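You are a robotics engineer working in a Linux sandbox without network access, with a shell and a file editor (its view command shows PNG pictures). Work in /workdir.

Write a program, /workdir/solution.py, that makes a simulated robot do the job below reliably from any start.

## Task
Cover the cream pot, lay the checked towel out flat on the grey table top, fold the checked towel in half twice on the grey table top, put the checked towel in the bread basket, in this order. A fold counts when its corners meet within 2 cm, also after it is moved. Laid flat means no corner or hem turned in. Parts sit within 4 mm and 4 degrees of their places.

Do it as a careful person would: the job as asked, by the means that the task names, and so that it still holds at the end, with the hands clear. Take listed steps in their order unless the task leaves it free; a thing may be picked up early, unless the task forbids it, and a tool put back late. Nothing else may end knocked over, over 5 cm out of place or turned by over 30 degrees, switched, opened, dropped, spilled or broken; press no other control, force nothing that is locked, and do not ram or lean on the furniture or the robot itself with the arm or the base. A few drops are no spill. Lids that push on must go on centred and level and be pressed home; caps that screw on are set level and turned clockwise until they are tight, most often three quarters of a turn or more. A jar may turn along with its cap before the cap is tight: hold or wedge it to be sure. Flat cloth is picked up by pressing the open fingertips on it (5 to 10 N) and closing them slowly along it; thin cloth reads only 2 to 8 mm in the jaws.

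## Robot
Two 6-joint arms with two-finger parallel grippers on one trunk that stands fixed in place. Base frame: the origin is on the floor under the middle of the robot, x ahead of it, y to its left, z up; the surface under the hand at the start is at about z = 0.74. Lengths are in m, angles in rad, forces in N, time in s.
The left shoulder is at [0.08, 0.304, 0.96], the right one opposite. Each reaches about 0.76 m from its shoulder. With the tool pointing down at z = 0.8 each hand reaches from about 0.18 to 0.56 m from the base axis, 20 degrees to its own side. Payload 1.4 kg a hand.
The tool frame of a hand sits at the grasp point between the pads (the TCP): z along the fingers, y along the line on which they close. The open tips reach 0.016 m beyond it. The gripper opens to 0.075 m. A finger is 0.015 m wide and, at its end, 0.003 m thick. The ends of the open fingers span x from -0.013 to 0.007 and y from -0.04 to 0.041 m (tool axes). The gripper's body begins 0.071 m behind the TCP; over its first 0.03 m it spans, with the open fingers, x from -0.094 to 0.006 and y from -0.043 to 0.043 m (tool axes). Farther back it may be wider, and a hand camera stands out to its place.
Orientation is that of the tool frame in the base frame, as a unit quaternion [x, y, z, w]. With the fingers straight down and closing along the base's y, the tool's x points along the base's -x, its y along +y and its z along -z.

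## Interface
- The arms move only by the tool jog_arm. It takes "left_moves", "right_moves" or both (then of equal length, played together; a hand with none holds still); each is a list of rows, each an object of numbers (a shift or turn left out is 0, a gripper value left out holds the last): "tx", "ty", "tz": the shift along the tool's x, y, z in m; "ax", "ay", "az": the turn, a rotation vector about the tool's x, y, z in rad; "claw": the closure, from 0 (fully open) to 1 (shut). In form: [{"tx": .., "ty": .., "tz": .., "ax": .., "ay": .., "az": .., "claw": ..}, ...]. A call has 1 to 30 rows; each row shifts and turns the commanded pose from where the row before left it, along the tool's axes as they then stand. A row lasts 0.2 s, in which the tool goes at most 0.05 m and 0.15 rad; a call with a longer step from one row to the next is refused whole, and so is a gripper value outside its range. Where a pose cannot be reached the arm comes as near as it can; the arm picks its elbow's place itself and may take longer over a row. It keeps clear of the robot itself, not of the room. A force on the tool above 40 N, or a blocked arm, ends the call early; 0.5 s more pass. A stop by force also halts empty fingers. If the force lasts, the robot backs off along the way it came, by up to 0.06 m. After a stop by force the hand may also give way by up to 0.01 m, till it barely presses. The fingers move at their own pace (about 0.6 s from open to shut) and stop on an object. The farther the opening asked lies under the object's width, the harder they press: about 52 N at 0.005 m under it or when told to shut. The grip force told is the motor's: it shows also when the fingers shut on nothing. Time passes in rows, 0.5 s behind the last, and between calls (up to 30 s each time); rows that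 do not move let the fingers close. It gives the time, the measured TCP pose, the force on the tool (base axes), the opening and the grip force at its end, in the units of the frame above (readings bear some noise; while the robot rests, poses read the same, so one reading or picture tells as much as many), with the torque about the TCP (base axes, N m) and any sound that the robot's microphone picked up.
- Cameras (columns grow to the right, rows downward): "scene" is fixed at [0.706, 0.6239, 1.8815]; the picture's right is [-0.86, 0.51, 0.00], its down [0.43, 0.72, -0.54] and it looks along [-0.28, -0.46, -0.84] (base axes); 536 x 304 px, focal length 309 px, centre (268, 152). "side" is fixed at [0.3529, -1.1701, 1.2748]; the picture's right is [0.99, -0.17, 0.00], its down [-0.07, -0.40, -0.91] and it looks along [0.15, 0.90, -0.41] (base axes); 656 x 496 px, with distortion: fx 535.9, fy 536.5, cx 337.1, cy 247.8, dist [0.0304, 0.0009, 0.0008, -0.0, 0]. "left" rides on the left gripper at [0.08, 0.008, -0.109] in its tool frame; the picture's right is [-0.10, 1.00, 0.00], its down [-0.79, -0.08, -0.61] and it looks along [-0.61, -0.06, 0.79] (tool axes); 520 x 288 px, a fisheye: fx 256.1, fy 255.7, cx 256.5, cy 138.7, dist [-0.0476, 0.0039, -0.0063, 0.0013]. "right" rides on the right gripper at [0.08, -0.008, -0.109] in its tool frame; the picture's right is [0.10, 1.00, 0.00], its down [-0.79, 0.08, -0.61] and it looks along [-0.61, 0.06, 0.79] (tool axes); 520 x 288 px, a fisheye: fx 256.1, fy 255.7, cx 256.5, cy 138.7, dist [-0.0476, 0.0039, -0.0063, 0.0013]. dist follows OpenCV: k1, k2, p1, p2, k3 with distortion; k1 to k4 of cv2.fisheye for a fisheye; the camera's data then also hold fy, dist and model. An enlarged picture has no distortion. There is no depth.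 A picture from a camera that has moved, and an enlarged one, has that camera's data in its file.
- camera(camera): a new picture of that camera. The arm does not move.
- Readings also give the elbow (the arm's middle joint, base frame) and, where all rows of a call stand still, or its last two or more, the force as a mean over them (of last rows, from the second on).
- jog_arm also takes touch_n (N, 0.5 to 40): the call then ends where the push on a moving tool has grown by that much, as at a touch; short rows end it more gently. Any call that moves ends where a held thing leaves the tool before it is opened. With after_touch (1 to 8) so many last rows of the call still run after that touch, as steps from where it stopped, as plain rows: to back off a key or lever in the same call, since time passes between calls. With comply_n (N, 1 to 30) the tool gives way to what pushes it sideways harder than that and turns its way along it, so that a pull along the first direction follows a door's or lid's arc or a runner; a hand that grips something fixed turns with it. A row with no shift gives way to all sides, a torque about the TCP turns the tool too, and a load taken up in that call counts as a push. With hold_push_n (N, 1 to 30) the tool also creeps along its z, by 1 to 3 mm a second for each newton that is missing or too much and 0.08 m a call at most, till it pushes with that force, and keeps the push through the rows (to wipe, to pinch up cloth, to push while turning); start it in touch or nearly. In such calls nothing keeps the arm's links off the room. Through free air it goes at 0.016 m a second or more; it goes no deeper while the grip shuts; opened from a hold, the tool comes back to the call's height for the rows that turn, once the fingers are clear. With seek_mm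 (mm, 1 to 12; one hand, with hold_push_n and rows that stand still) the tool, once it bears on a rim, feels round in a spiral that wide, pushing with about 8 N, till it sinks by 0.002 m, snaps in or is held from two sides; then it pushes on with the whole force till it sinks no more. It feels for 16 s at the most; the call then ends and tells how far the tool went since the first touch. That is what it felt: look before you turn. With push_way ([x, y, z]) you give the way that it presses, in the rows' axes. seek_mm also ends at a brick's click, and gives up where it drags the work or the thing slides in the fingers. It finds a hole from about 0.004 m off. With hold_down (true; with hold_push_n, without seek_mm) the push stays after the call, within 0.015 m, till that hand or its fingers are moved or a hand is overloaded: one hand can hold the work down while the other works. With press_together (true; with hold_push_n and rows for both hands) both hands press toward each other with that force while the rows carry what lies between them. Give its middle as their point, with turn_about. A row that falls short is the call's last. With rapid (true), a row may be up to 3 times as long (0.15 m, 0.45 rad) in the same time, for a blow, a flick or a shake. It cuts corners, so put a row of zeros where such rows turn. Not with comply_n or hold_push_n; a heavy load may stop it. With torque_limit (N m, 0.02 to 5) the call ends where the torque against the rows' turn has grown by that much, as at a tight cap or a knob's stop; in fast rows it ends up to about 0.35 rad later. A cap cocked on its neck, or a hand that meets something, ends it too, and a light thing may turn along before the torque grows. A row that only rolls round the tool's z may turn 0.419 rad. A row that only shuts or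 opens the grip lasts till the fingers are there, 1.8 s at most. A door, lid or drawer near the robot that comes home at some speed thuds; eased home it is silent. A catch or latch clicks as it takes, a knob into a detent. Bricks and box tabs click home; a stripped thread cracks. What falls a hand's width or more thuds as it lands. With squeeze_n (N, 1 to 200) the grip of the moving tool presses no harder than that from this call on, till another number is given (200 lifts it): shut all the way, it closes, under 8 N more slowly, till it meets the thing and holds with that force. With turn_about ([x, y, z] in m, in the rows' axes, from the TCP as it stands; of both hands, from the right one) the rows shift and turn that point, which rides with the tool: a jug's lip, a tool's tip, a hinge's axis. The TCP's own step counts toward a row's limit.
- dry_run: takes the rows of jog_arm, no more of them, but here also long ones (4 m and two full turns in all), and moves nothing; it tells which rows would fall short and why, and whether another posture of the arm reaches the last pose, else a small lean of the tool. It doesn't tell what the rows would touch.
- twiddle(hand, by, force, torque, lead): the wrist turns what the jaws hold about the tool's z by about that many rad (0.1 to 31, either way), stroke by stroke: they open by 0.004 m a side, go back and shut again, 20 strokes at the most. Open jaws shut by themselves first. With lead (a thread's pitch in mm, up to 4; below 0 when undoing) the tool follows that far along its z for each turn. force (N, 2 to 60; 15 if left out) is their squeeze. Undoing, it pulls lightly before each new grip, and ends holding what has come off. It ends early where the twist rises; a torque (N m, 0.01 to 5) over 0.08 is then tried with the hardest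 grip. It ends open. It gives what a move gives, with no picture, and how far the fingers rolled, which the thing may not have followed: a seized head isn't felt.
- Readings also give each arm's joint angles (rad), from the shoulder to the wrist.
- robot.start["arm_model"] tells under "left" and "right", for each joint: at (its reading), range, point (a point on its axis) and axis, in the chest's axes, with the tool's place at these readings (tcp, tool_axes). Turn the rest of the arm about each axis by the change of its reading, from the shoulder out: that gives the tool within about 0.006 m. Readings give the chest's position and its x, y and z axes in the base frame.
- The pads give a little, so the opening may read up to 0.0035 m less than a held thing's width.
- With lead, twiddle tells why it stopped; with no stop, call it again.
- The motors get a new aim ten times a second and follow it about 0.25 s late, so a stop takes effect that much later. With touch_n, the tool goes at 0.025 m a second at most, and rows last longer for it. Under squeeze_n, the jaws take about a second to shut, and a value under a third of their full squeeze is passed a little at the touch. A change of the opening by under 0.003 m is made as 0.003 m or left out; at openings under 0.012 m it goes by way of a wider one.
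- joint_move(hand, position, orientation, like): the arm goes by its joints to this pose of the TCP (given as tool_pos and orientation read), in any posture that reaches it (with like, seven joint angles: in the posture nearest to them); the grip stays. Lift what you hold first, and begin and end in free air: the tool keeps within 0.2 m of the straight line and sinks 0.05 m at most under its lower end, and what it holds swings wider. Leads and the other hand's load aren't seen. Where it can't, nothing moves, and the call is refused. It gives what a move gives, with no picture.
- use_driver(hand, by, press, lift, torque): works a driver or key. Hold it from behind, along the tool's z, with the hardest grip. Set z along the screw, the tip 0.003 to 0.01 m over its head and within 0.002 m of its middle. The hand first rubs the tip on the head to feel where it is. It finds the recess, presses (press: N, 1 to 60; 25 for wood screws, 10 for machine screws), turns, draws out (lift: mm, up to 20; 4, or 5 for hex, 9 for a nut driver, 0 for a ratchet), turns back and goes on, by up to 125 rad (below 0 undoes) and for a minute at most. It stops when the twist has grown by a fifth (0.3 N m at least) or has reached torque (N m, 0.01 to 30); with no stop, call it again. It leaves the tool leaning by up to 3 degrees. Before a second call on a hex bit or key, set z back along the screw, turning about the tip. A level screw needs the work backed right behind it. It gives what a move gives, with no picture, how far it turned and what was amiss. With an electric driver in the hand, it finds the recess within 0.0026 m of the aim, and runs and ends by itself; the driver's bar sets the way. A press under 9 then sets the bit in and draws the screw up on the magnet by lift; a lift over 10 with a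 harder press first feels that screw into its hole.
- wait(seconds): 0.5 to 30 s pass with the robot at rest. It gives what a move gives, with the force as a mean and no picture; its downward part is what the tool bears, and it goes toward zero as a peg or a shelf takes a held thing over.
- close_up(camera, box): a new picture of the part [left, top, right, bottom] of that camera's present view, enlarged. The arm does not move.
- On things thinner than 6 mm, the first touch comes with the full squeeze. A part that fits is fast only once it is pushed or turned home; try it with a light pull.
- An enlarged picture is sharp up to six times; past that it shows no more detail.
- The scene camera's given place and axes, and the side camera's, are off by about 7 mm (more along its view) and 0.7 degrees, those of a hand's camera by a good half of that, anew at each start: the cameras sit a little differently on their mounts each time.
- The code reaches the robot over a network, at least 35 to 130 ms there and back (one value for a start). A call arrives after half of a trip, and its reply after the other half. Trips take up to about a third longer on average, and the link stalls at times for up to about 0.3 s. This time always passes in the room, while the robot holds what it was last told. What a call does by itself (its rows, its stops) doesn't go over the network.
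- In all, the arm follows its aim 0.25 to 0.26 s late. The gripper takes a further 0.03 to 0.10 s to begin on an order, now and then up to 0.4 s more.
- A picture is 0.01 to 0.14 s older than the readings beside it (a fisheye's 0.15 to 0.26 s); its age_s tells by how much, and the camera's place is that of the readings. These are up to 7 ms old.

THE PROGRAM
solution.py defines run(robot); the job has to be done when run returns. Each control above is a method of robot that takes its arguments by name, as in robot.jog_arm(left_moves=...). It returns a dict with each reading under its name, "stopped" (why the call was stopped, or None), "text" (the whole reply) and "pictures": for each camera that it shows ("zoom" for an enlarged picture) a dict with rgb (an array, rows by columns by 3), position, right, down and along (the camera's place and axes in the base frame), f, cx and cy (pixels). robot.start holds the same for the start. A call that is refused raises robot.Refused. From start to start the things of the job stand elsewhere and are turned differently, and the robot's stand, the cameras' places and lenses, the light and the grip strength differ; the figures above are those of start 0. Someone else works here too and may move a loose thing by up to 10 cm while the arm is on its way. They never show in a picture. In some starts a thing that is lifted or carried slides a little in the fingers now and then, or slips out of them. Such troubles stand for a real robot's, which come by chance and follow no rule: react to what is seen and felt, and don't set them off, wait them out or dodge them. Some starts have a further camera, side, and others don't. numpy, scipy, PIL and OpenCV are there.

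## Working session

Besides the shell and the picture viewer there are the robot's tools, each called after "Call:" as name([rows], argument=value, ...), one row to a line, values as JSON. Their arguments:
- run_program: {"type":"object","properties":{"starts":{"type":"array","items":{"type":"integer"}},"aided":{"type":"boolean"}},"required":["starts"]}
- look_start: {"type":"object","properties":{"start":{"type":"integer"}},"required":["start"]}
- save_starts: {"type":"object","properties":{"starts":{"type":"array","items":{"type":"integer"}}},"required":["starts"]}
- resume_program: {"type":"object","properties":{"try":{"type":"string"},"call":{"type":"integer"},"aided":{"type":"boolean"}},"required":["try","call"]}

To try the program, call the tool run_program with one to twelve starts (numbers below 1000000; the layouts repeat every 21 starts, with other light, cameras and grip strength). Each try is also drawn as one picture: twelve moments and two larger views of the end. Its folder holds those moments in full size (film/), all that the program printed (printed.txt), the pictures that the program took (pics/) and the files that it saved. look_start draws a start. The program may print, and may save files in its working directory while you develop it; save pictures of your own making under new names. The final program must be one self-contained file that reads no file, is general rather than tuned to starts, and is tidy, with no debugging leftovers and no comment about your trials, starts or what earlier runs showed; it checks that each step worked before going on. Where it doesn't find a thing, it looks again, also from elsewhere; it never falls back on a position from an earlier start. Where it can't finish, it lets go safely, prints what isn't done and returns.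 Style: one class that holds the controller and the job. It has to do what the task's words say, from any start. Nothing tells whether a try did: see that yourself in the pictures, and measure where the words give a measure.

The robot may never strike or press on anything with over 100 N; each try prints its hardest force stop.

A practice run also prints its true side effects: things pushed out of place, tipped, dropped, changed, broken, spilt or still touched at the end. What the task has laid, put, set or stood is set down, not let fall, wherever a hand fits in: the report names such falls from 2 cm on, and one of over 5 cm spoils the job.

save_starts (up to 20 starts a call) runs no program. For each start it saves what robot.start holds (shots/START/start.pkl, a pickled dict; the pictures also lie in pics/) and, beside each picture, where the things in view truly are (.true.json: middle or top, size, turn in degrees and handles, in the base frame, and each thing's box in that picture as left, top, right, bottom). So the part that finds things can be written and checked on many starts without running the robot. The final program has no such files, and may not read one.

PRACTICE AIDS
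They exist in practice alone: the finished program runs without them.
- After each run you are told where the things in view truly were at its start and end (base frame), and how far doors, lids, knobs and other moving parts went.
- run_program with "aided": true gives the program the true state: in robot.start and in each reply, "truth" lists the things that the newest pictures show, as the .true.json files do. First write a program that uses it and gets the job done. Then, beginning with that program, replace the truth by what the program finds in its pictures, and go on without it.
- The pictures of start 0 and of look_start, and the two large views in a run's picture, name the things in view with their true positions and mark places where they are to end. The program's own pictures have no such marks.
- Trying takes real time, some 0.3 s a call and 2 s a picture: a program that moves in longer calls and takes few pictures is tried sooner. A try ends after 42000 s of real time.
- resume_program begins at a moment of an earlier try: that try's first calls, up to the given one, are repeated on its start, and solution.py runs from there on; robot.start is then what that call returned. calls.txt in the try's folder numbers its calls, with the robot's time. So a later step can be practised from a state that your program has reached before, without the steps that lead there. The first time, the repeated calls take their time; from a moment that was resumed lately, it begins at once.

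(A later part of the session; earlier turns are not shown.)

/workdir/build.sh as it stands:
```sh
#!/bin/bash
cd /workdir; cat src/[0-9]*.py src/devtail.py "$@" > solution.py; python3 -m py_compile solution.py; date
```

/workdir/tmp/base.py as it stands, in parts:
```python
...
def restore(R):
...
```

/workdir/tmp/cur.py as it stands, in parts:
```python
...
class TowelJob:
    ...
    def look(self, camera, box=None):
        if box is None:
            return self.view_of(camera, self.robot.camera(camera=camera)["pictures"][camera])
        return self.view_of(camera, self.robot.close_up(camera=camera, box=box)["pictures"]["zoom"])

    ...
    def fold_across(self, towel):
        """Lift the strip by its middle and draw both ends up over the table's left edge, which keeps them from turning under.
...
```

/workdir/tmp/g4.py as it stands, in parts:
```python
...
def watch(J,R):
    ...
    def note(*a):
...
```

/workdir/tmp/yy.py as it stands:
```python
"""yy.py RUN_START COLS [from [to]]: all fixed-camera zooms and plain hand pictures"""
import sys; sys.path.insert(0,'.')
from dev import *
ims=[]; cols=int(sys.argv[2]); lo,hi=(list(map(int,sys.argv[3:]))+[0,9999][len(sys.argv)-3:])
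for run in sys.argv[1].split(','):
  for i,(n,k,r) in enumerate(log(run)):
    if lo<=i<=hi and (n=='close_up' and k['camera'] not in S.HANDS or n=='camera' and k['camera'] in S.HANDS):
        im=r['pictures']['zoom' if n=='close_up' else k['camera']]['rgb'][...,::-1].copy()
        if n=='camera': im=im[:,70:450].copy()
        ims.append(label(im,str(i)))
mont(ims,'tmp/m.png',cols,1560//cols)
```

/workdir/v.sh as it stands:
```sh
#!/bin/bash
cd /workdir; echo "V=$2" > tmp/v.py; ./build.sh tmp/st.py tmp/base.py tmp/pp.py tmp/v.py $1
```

View /workdir/tmp/m.png

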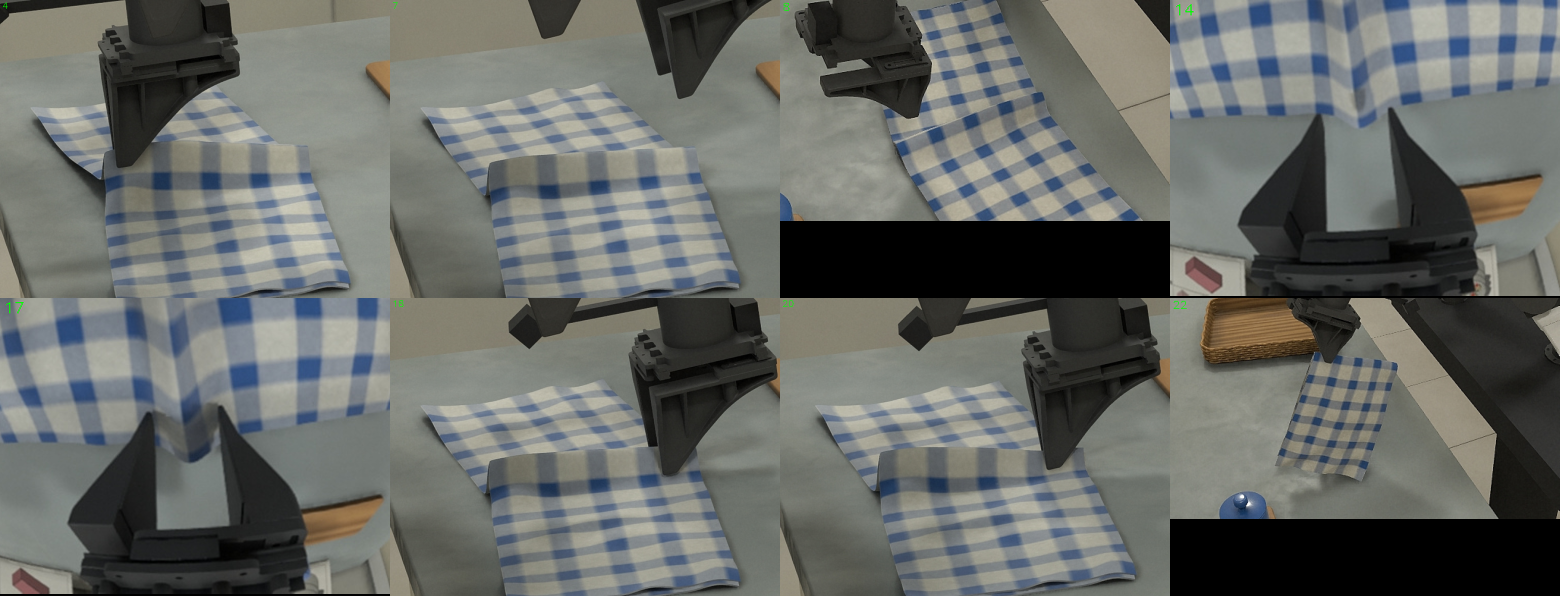

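```bash
cd /workdir; OMP_NUM_THREADS=1 python3 tmp/state.py 034_start106 034_start118 034_start119 034_start107 049_start106 053_start106; tail -5 runs/053_start106/calls.txt; sed -e '/^def experiment/,$d' tmp/g4.py > tmp/h6.py; cat >> tmp/h6.py <<'E'
def experiment(R):
    J,s=restore(R); watch(J,R); J.look('right'); J.note('shot2','start'); J.take_ridge=lambda t:None; J.place['left'][4]=.1; J.place['left'][3]=0
    J.fold_across(None)
E
./v.sh tmp/h6.py "dict()"
```

```text
266 379.0 s close_up
267 380.0 s jog_arm
268 380.1 s close_up
269 382.8 s jog_arm
270 382.9 s close_up
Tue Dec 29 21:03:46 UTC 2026
```

Call:
resume_program(try="053_start106", call=269, aided=true)

```text
start 106: the program ran to its end; ended at 409 s after 26 calls; force stops 0; side effects: none; picture: runs/054_start106/film.png
truly, at the start (base frame, m): sour cream lid middle [0.595, 0.196, 0.767], turned -108.0 degrees; checked towel middle [0.429, 0.197, 0.764], its own corners [[0.343, 0.136, 0.75], [0.361, 0.273, 0.742], [0.41, 0.223, 0.783], [0.452, 0.095, 0.771]], 20% lying open; grey table top top [0.585, -0.225, 0.74], turned -90.0 degrees; basket top [0.451, -0.518, 0.745], turned -104.0 degrees; sour cream pot middle [0.634, 0.08, 0.775], turned -90.0 degrees; serving board middle [0.635, 0.13, 0.744], turned -90.0 degrees
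truly, at the end (base frame, m): sour cream lid middle [0.634, 0.078, 0.814], turned -118.0 degrees; checked towel middle [0.467, 0.179, 0.744], its own corners [[0.552, 0.29, 0.744], [0.546, 0.292, 0.745], [0.551, 0.291, 0.75], [0.517, 0.283, 0.741]], 26% lying open; grey table top top [0.585, -0.225, 0.74], turned -90.0 degrees; basket top [0.451, -0.518, 0.745], turned -104.0 degrees; sour cream pot middle [0.635, 0.08, 0.775], turned -90.0 degrees; serving board middle [0.635, 0.13, 0.744], turned -90.0 degrees
```

```bash
cd /workdir; cat runs/054_start106/out.txt; OMP_NUM_THREADS=1 python3 tmp/yy.py 054_start106 4
```

```text
[2 384s 18r] restored 053_start106
[3 384s 21r] shot2 start
[5 384s 25r]   gaps [[67, 42, 2], [-14, -16, -9], [5, -7, 3], [76, 65, 8]] [array([0.448, 0.001, 0.993])]
[7 386s 60r] shot2 lifted
[9 386s 64r]   gaps [[49, 37, 1], [-14, -13, -9], [7, -6, 3], [56, 56, 7]] [array([0.448, 0.002, 1.013])]
[10 391s 128r] shot2 hangs
[12 391s 132r]   gaps [[60, 21, 3], [-17, -9, -11], [7, -10, 4], [70, 40, 10]] [array([0.361, 0.432, 1.01 ])]
[14 398s 243r] shot2 down
[16 398s 246r]   gaps [[35, 9, 3], [-5, 1, -5], [6, -1, -1], [34, 9, 9]] [array([0.511, 0.075, 0.765])]
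[17 399s 261r] setting left
[17 399s 261r] left [0.508 0.073 0.762]
[25 408s 305r] FOLDED 0.265 [20.1  3. ] GAP [[35, 7, 3], [-5, 1, -5], [6, -2, -1], [34, 8, 9]] OUT [[379, 63, 747], [543, 57, 752], [552, 290, 744], [385, 297, 756]]
[26 408s 307r] end
```

View /workdir/tmp/m.png

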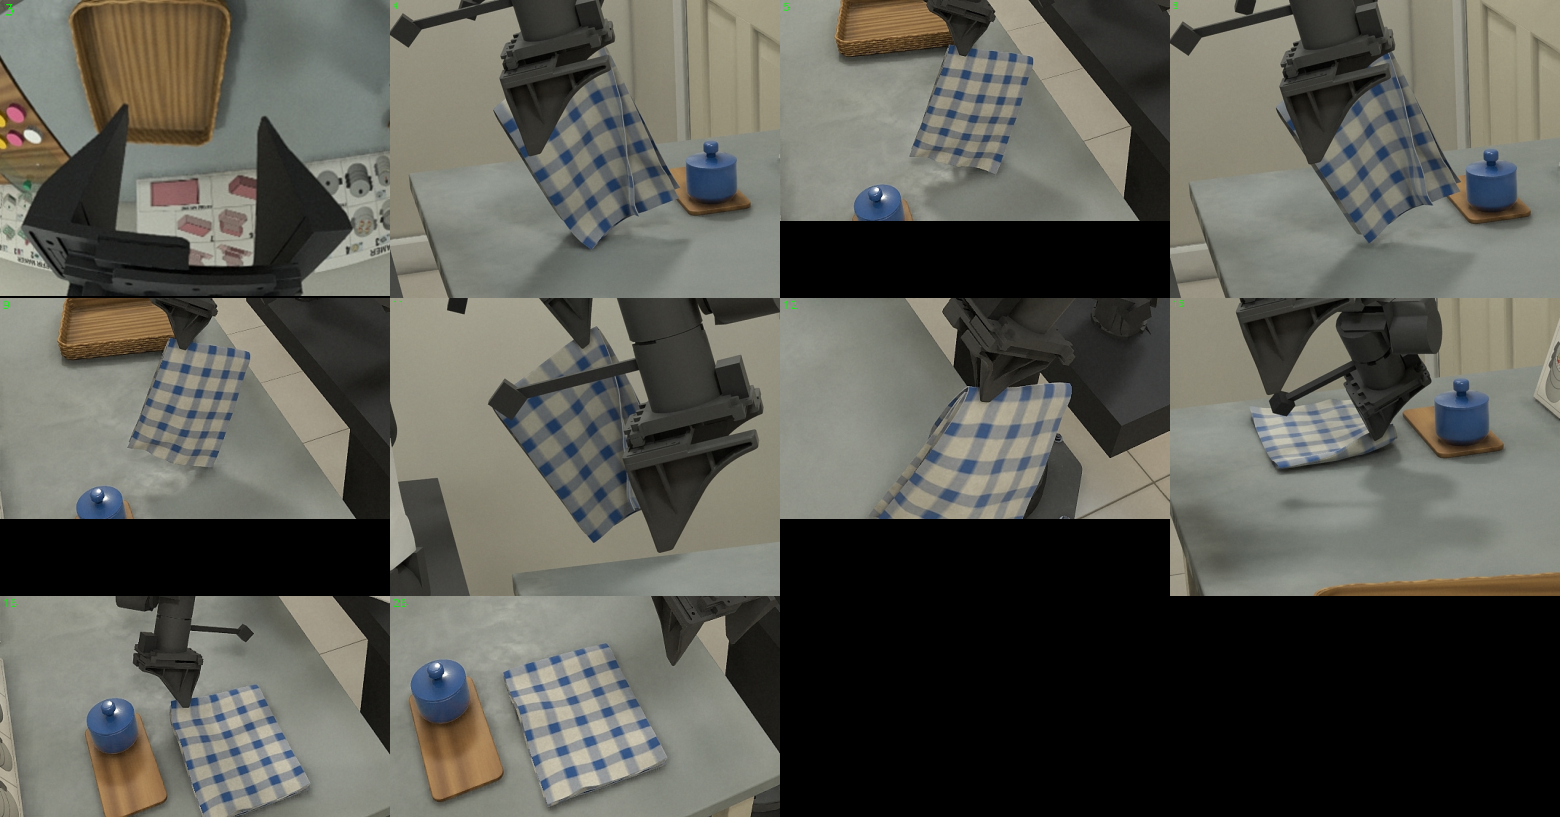

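```bash
cd /workdir; cp -r src src_054; grep -n "ASIDE" src_038/*.py; sed -n '/def fold_across/,/def checked/p' src_038/50_fold.py; sed -n '/def pinch_crease/,/def fold_lengthwise/p' src_038/50_fold.py; cat tmp/k9.py | head -40; cat tmp/g5.py; cat runs/037_start106/out.txt | cut -c1-220
```

```text
src_038/00_head.py:44:ASIDE = np.array([0.0, 0.0, 0.0, 0.0, 0.0, -1.15])
src_038/50_fold.py:127:                                       place[4], 0.1 * (1 - share) - 0.15 * angle * share) + ASIDE * (hand == "left")
src_038/50_fold.py:143:        self.move({"left": [shifted(self.place["left"], -0.012 * unit(aside)) + ASIDE]}, pace=0.02)
    def fold_across(self, towel):
        """Pinch up the strip's middle at the open hems, lean that hand aside, take the crease's other end and trail it out."""
        ahead, aside = self.frame_of(towel)[1:]
        crease = self.crease_of(towel, ahead, unit(aside), TOWEL_LONG)
        courses = self.second_courses(crease.places)
        self.note("courses", {hand: course[-1] for hand, course in courses.items()})
        self.park("right")
        self.pinch_crease(crease, ["left"], FULL_OPENING)
        self.move({"left": [shifted(self.place["left"], -0.012 * unit(aside)) + ASIDE]}, pace=0.02)
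        self.note("shot2", "aside")
        near = {"right": crease.places["right"]}
        self.hover(near, 0.05)
        self.press(near, 0.0015, 3)
        self.note("ridge", "right")
        self.catch_crease(near, 0.05)
        self.trail(courses)
        return self.checked(self.overlook(self.on_table(courses["left"][2])[1]), TOWEL_LONG / 2, TOWEL_SHORT / 2)

    def checked(self, towel, long, short):
    def pinch_crease(self, crease, hands, width):
        """Press the fingertips down on both sides of a crease, look that they are evenly placed, and pinch it up."""
        def press_miss(hand):
            view = self.look(hand)
            blue, seen = self.mapped(view, self.blueness(view), self.fingertips(hand)[2])
            return self.miss(crease, blue, seen & crease.mask, self.fingertips(hand))

        unsure = places = {hand: crease.places[hand] for hand in hands}
        self.hover(places, width)
        for tries_left in range(3, -1, -1):
            self.press(unsure, 0.0012, 3)
            misses = {hand: press_miss(hand) for hand in unsure}
            self.note("misses", {hand: round(1000 * off, 1) for hand, off in misses.items()})
            unsure = {hand: shifted(places[hand], 0.6 * off * crease.direction) for hand, off in misses.items() if abs(off) > 0.0035}
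            if not unsure or not tries_left:
                break
            places.update(unsure)
            self.nudge({hand: 0.045 * UP for hand in unsure}, 0.025)
            self.move({hand: [shifted(place, rise=0.02)] for hand, place in unsure.items()})
        self.catch_crease(places, width)

    def catch_crease(self, places, width):
        self.level(places)
        if not self.gather(places, width, 0.03):
            raise RuntimeError("the jaws do not catch the crease")
        self.note("ridge", *places)

    def fold_lengthwise(self, towel):
import sys; sys.path.insert(0,'.'); sys.path.insert(0,'tmp')
from dev import *
from scipy.spatial.distance import cdist
g=lambda *a:np.array(np.meshgrid(*a)).reshape(3,-1).T
def parts(w):
    ring=np.array([[np.cos(a),np.sin(a)] for a in np.linspace(0,6.28,16)])
    return dict(body=g(np.linspace(-.094,.006,11),np.linspace(-.043,.043,9),[-.071,-.086,-.101]),
     motor=np.vstack([np.c_[ring*.036+[-.044,0],np.full(16,z)] for z in np.linspace(-.11,-.28,9)]),
     cam=g([.065,.08,.095],[-.02,0,.02],[-.095,-.11,-.125]),stalk=np.linspace([.08,0,-.12],[0,0,-.2],8),
     finger=np.vstack([g(np.linspace(-.013-(.016-z)*.75,.007,4),[-w/2-(.016-z)*.2,-w/2,w/2,w/2+(.016-z)*.2],[z]) for z in np.linspace(.016,-.07,6)]))
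def cloud(pl,w):
    A=S.axes_at(pl); p=pl[:3]-A@S.FINGERTIP; return {k:p+v@A.T for k,v in parts(w).items()}
def gap(L,Rr,w=.06):
    a,b=cloud(L,.003),cloud(Rr,w); return min((round(cdist(a[i],b[j]).min()*1000),i,j) for i in a for j in b), round((min(v[:,2].min() for k,v in a.items() if k!='finger')-.74)*1000)
if __name__=='__main__':
  L=S.place_at([.464,-.01],.023,0,.15,-.8)
  for h in (.095,.065,0): print('real',h,gap(L,S.place_at([.327,-.006],h,0,0)))
  for ca in (-.8,-1.0,-1.15):
    for yaw in (0,-.4,.4):
      for le in (0,.15):
        for ll in (.15,0):
          L=S.place_at([.464,-.012],.035,yaw,ll,ca)
          print(ca,yaw,'Rlean',le,'Llean',ll,[gap(L,S.place_at([.327,0],h,0,le)) for h in (.08,0)])
def dry(J,R,paths,claws):
    rows={}
    for h,path in paths.items():
        p,A=J.reading(h); rows[h+'_moves']=[]
        for pl,c in zip(path,claws[h]):
            B=axes_at(pl); q=pl[:3]-B@FINGERTIP
            rows[h+'_moves'].append({**dict(zip(("tx","ty","tz","ax","ay","az"),np.r_[(q-p)@A,turn_between(A,B)].round(5).tolist())),'claw':c}); p,A=q,B
    try: return R._r.dry_run(**rows)['text'].replace('\n',' | ')
    except R.Refused as e: return 'REFUSED '+str(e)
def experiment(R):
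    J,s=restore(R)
    def test(tag,mid,ang,L,Rr,h=0.,ds=(.34,.26,.22,.2,.18,.16,.14,.12,.1)):
        u=way(ang); P={}
        for hand,(hd,le,ca) in (('left',L),('right',Rr)):
            P[hand]=[place_at(np.array(mid)+SIDE[hand]*d/2*u,h+.05*(i==0),hd,le,ca) for i,d in enumerate(ds)]
        t=dry(J,R,P,{'left':[1.]*len(ds),'right':[.2]*len(ds)})
        R.say(tag,mid,ang,L,Rr,h,'::',t[:900])
    q=np.pi/2
    for ca in (-.8,-1.1):
        for le in (0,.3): test('A',(.42,0),0,(0,.15,ca),(0,le,0))
    for le in (0,.3): test('A2',(.42,0),0,(0,.15,-.8),(0,le,.6))
    for le in (0,.3): test('D',(.42,0),0,(0,.15,0),(0,le,0))
    for le in (0,.2,.4,.6,.75): test('B',(.38,0),q,(-q,le,0),(q,le,0))
    for le in (0,-.3,-.6,-.9): test('C',(.3,0),q,(1.2,le,0),(-1.2,le,0))
    for le in (.3,.6): test('E',(.36,.15),q,(q,-le,0),(q,le,0))
    for ca in (0,.3,.6): test('F',(.38,0),q,(0,0,-ca),(0,0,ca))
    for le in (.3,.6): test('G',(.4,0),2.2,(2.2-np.pi,le,0),(2.2,le,0))
[2 335s 3r] restored 034_start106
[8 341s 22r] aim [3, 3, 2, 2, 3, 3, 2]
[8 341s 22r] slack 0.15
[8 341s 22r] courses {'left': array([ 0.384,  0.055,  0.764,  0.502,  0.15 , -1.   ]), 'right': array([ 0.296, -0.055,  0.764,  0.902,  0.   , -0.1  ])}
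[15 352s 57r] misses {'left': np.float64(-2.6)}
[18 357s 116r] pinched {'left': 0.0039}
[19 357s 118r] RIDGE [0.0039] [array([ 0.467, -0.001,  0.758])]
[19 357s 118r]  towel [[0.524, -0.19, 0.741], [0.501, 0.203, 0.741], [0.505, 0.204, 0.744], [0.523, -0.191, 0.743]] 0.46 0.792
[20 360s 145r] shot2 aside
[22 360s 148r]   gaps [[1, 1, -2], [-5, -1, -3], [4, -363, 0], [2, 365, 1]] [array([ 0.466, -0.012,  0.77 ])]
[22 360s 149r] DRY [ 0.465 -0.011  0.78  -0.405  0.15  -0.9  ] every row is in reach
[28 367s 226r] RIDGE [0.0597] [array([0.322, 0.001, 0.742])]
[28 367s 226r]  towel [[0.524, -0.19, 0.741], [0.52, 0.175, 0.741], [0.525, 0.176, 0.744], [0.523, -0.19, 0.743]] 0.44 0.794
[32 372s 294r] pinched {'right': 0.0084}
[33 372s 296r] RIDGE [0.0084] [array([ 0.319, -0.002,  0.75 ])]
[33 372s 296r]  towel [[0.497, -0.192, 0.741], [0.499, 0.172, 0.741], [0.502, 0.174, 0.745], [0.496, -0.193, 0.743]] 0.4 0.794
[34 374s 324r] shot2 lifted
[36 374s 327r]   gaps [[-4, 29, -16], [-7, -16, -1], [41, 4, 0], [-38, 41, -15]] [array([ 0.465, -0.012,  0.964]), array([0.326, 0.   , 0.971])]
[37 378s 367r] shot2 hangs
[39 378s 370r]   gaps [[-36, 15, -21], [3, -11, 0], [12, 35, 0], [-51, -9, -21]] [array([ 0.615, -0.13 ,  0.976]), array([ 0.528, -0.238,  0.981])]
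[40 383s 432r] shot2 down
[42 383s 435r]   gaps [[1, -8, 0], [2, -10, 0], [33, 34, 0], [-34, -32, 0]] [array([0.388, 0.05 , 0.766]), array([ 0.299, -0.056,  0.772])]
[43 384s 445r] setting left right
[43 384s 445r] left [0.384 0.055 0.764]
[43 384s 445r] right [ 0.296 -0.056  0.764]
[51 393s 489r] FOLDED 0.298 [48.3 20.5] GAP [[1, -7, 0], [3, -10, 0], [32, 34, 0], [-34, -31, 0]] OUT [[260, -31, 755], [464, -179, 753], [558, -49, 741], [370, 92, 757]]
[60 407s 527r] basket [ 0.444 -0.526 -0.261] True
[60 407s 527r]   ERR [-6.997 -8.412 -0.951]
[62 411s 537r] corner right [ 0.554 -0.044] 0.08
[68 420s 604r] pinched {'right': 0.0039}
[69 420s 606r] RIDGE [0.0039] [array([ 0.518, -0.054,  0.753])]
[69 420s 606r]  towel [[0.541, -0.056, 0.748], [0.523, -0.089, 0.742], [0.522, -0.079, 0.741], [0.528, -0.047, 0.773]] 0.27 0.78
[70 423s 637r] shot2 lifted
[72 423s 640r]   gaps [[22, -4, -20], [-3, -10, 3], [6, 68, 316], [19, -62, -339]] [array([ 0.528, -0.052,  1.059])]
[73 428s 698r] shot2 hangs
[75 428s 701r]   gaps [[15, -14, -21], [13, -11, 14], [-79, -191, 300], [81, 188, -335]] [array([ 0.322, -0.571,  1.067])]
[76 434s 767r] shot2 down
[78 434s 770r]   gaps [[15, -11, -23], [14, -10, 16], [159, -111, 23], [-158, 110, -62]] [array([ 0.554, -0.49 ,  0.787])]
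[79 435s 780r] setting right
[79 435s 780r] right [ 0.562 -0.491  0.779]
[83 441s 811r] FOLDED 0.208 [27.3 28.1] GAP [[2, -26, -10], [14, -10, 15], [180, -102, -13], [-192, 86, -12]] OUT [[288, -499, 776], [555, -560, 748], [599, -450, 756], [301, -328, 746]]
[84 441s 812r] in basket 0.024965046511406908
Traceback (most recent call last):
  File "solution.py", line 1571, in run
    try: experiment(R)
         ~~~~~~~~~~^^^
  File "solution.py", line 1665, in experiment
    J.put_in_basket(t)
    ~~~~~~~~~~~~~~~^^^
  File "solution.py", line 1472, in put_in_basket
    raise RuntimeError("the towel does not lie in the basket")
RuntimeError: the towel does not lie in the basket
[84 441s 812r] end
```

```bash
cd /workdir; cat runs/036_start106/out.txt | cut -c1-250 | head -70; cat tmp/k10.py | head -50; OMP_NUM_THREADS=1 python3 tmp/yy.py 037_start106 4 10 70
```

```text
[2 335s 4r] restored 034_start106
[2 335s 4r] A (0.42, 0) 0 (0, 0.15, -0.8) (0, 0, 0) 0.0 :: left hand would fall short: row 1 (row 1: the arm is stretched; short by 0.017 m and 0.035 rad; another posture of the arm reaches the last pose)
[2 335s 5r] A (0.42, 0) 0 (0, 0.15, -0.8) (0, 0.3, 0) 0.0 :: left hand would fall short: row 1 (row 1: the arm is stretched; short by 0.017 m and 0.035 rad; another posture of the arm reaches the last pose) | right hand would fall short: row 2, 3, 4,
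[2 335s 5r] A (0.42, 0) 0 (0, 0.15, -1.1) (0, 0, 0) 0.0 :: every row is in reach
[2 335s 6r] A (0.42, 0) 0 (0, 0.15, -1.1) (0, 0.3, 0) 0.0 :: right hand would fall short: row 2, 3, 4, 5, 6, 7, 8, 9 (row 2: the arm would meet the robot's body; short by 0.04 m and 0.0 rad; another posture of the arm reaches the last pose)
[2 335s 6r] A2 (0.42, 0) 0 (0, 0.15, -0.8) (0, 0, 0.6) 0.0 :: left hand would fall short: row 1 (row 1: the arm is stretched; short by 0.017 m and 0.035 rad; another posture of the arm reaches the last pose)
[2 335s 7r] A2 (0.42, 0) 0 (0, 0.15, -0.8) (0, 0.3, 0.6) 0.0 :: left hand would fall short: row 1 (row 1: the arm is stretched; short by 0.017 m and 0.035 rad; another posture of the arm reaches the last pose) | right hand would fall short: row 1, 2,
[2 335s 8r] D (0.42, 0) 0 (0, 0.15, 0) (0, 0, 0) 0.0 :: left hand would fall short: row 1, 2, 3, 4, 5, 6 (row 1: the arm can't take that pose from this posture; short by 0.123 m and 0.052 rad; another posture of the arm reaches the last pose) | right
[2 335s 9r] D (0.42, 0) 0 (0, 0.15, 0) (0, 0.3, 0) 0.0 :: left hand would fall short: row 1, 2, 3, 4, 5, 6 (row 1: the arm can't take that pose from this posture; short by 0.123 m and 0.052 rad; another posture of the arm reaches the last pose) | rig
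[2 335s 10r] B (0.38, 0) 1.5707963267948966 (-1.5707963267948966, 0, 0) (1.5707963267948966, 0, 0) 0.0 :: left hand would fall short: row 3, 4 (row 3: the arm would meet the other arm; short by 0.018 m and 0.0 rad; another posture of the arm reaches 
[2 335s 10r] B (0.38, 0) 1.5707963267948966 (-1.5707963267948966, 0.2, 0) (1.5707963267948966, 0.2, 0) 0.0 :: every row is in reach
[2 335s 10r] B (0.38, 0) 1.5707963267948966 (-1.5707963267948966, 0.4, 0) (1.5707963267948966, 0.4, 0) 0.0 :: every row is in reach
[2 335s 11r] B (0.38, 0) 1.5707963267948966 (-1.5707963267948966, 0.6, 0) (1.5707963267948966, 0.6, 0) 0.0 :: every row is in reach
[2 335s 11r] B (0.38, 0) 1.5707963267948966 (-1.5707963267948966, 0.75, 0) (1.5707963267948966, 0.75, 0) 0.0 :: every row is in reach
[2 335s 12r] C (0.3, 0) 1.5707963267948966 (1.2, 0, 0) (-1.2, 0, 0) 0.0 :: every row is in reach
[2 335s 12r] C (0.3, 0) 1.5707963267948966 (1.2, -0.3, 0) (-1.2, -0.3, 0) 0.0 :: every row is in reach
[2 335s 12r] C (0.3, 0) 1.5707963267948966 (1.2, -0.6, 0) (-1.2, -0.6, 0) 0.0 :: every row is in reach
[2 335s 13r] C (0.3, 0) 1.5707963267948966 (1.2, -0.9, 0) (-1.2, -0.9, 0) 0.0 :: every row is in reach
[2 335s 13r] E (0.36, 0.15) 1.5707963267948966 (1.5707963267948966, -0.3, 0) (1.5707963267948966, 0.3, 0) 0.0 :: every row is in reach
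[2 335s 13r] E (0.36, 0.15) 1.5707963267948966 (1.5707963267948966, -0.6, 0) (1.5707963267948966, 0.6, 0) 0.0 :: every row is in reach
[2 335s 14r] F (0.38, 0) 1.5707963267948966 (0, 0, 0) (0, 0, 0) 0.0 :: left hand would fall short: row 7, 8, 9 (row 7: the arm would meet the other arm; short by 0.008 m and 0.0 rad; another posture of the arm reaches the last pose) | right hand woul
[2 335s 14r] F (0.38, 0) 1.5707963267948966 (0, 0, -0.3) (0, 0, 0.3) 0.0 :: every row is in reach
[2 335s 15r] F (0.38, 0) 1.5707963267948966 (0, 0, -0.6) (0, 0, 0.6) 0.0 :: every row is in reach
[2 335s 15r] G (0.4, 0) 2.2 (-0.9415926535897929, 0.3, 0) (2.2, 0.3, 0) 0.0 :: every row is in reach
[2 335s 16r] G (0.4, 0) 2.2 (-0.9415926535897929, 0.6, 0) (2.2, 0.6, 0) 0.0 :: every row is in reach
[2 335s 16r] end
from k9 import *
def gap2(L,Rr,wl,wr):
    a,b=cloud(L,wl),cloud(Rr,wr); return min((round(cdist(a[i],b[j]).min()*1000),i[:3],j[:3]) for i in a for j in b)
for ca in (1.0,1.15,1.3):
  for lift in (.025,.04):
    for rl in (0,.2):
      for ll in (.15,0):
        R_=S.place_at([.327,.005],lift,0,rl,ca); L_=S.place_at([.467,-.005],lift,0,ll,-ca)
        print(ca,lift,'Rlean',rl,'Llean',ll,'closed first',[gap2(S.place_at([.467,0],h,0,ll),R_,.075,.008) for h in (.06,0)],
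          'open first',[gap2(L_,S.place_at([.327,0],h,0,rl),.003,.05) for h in (.06,0)],'both',gap2(S.place_at([.467,0],0,0,ll,-ca/2),S.place_at([.327,0],0,0,rl,ca/2),.003,.008),'low',round((cloud(R_,.003)['body'][:,2].min()-.74)*1000))
```

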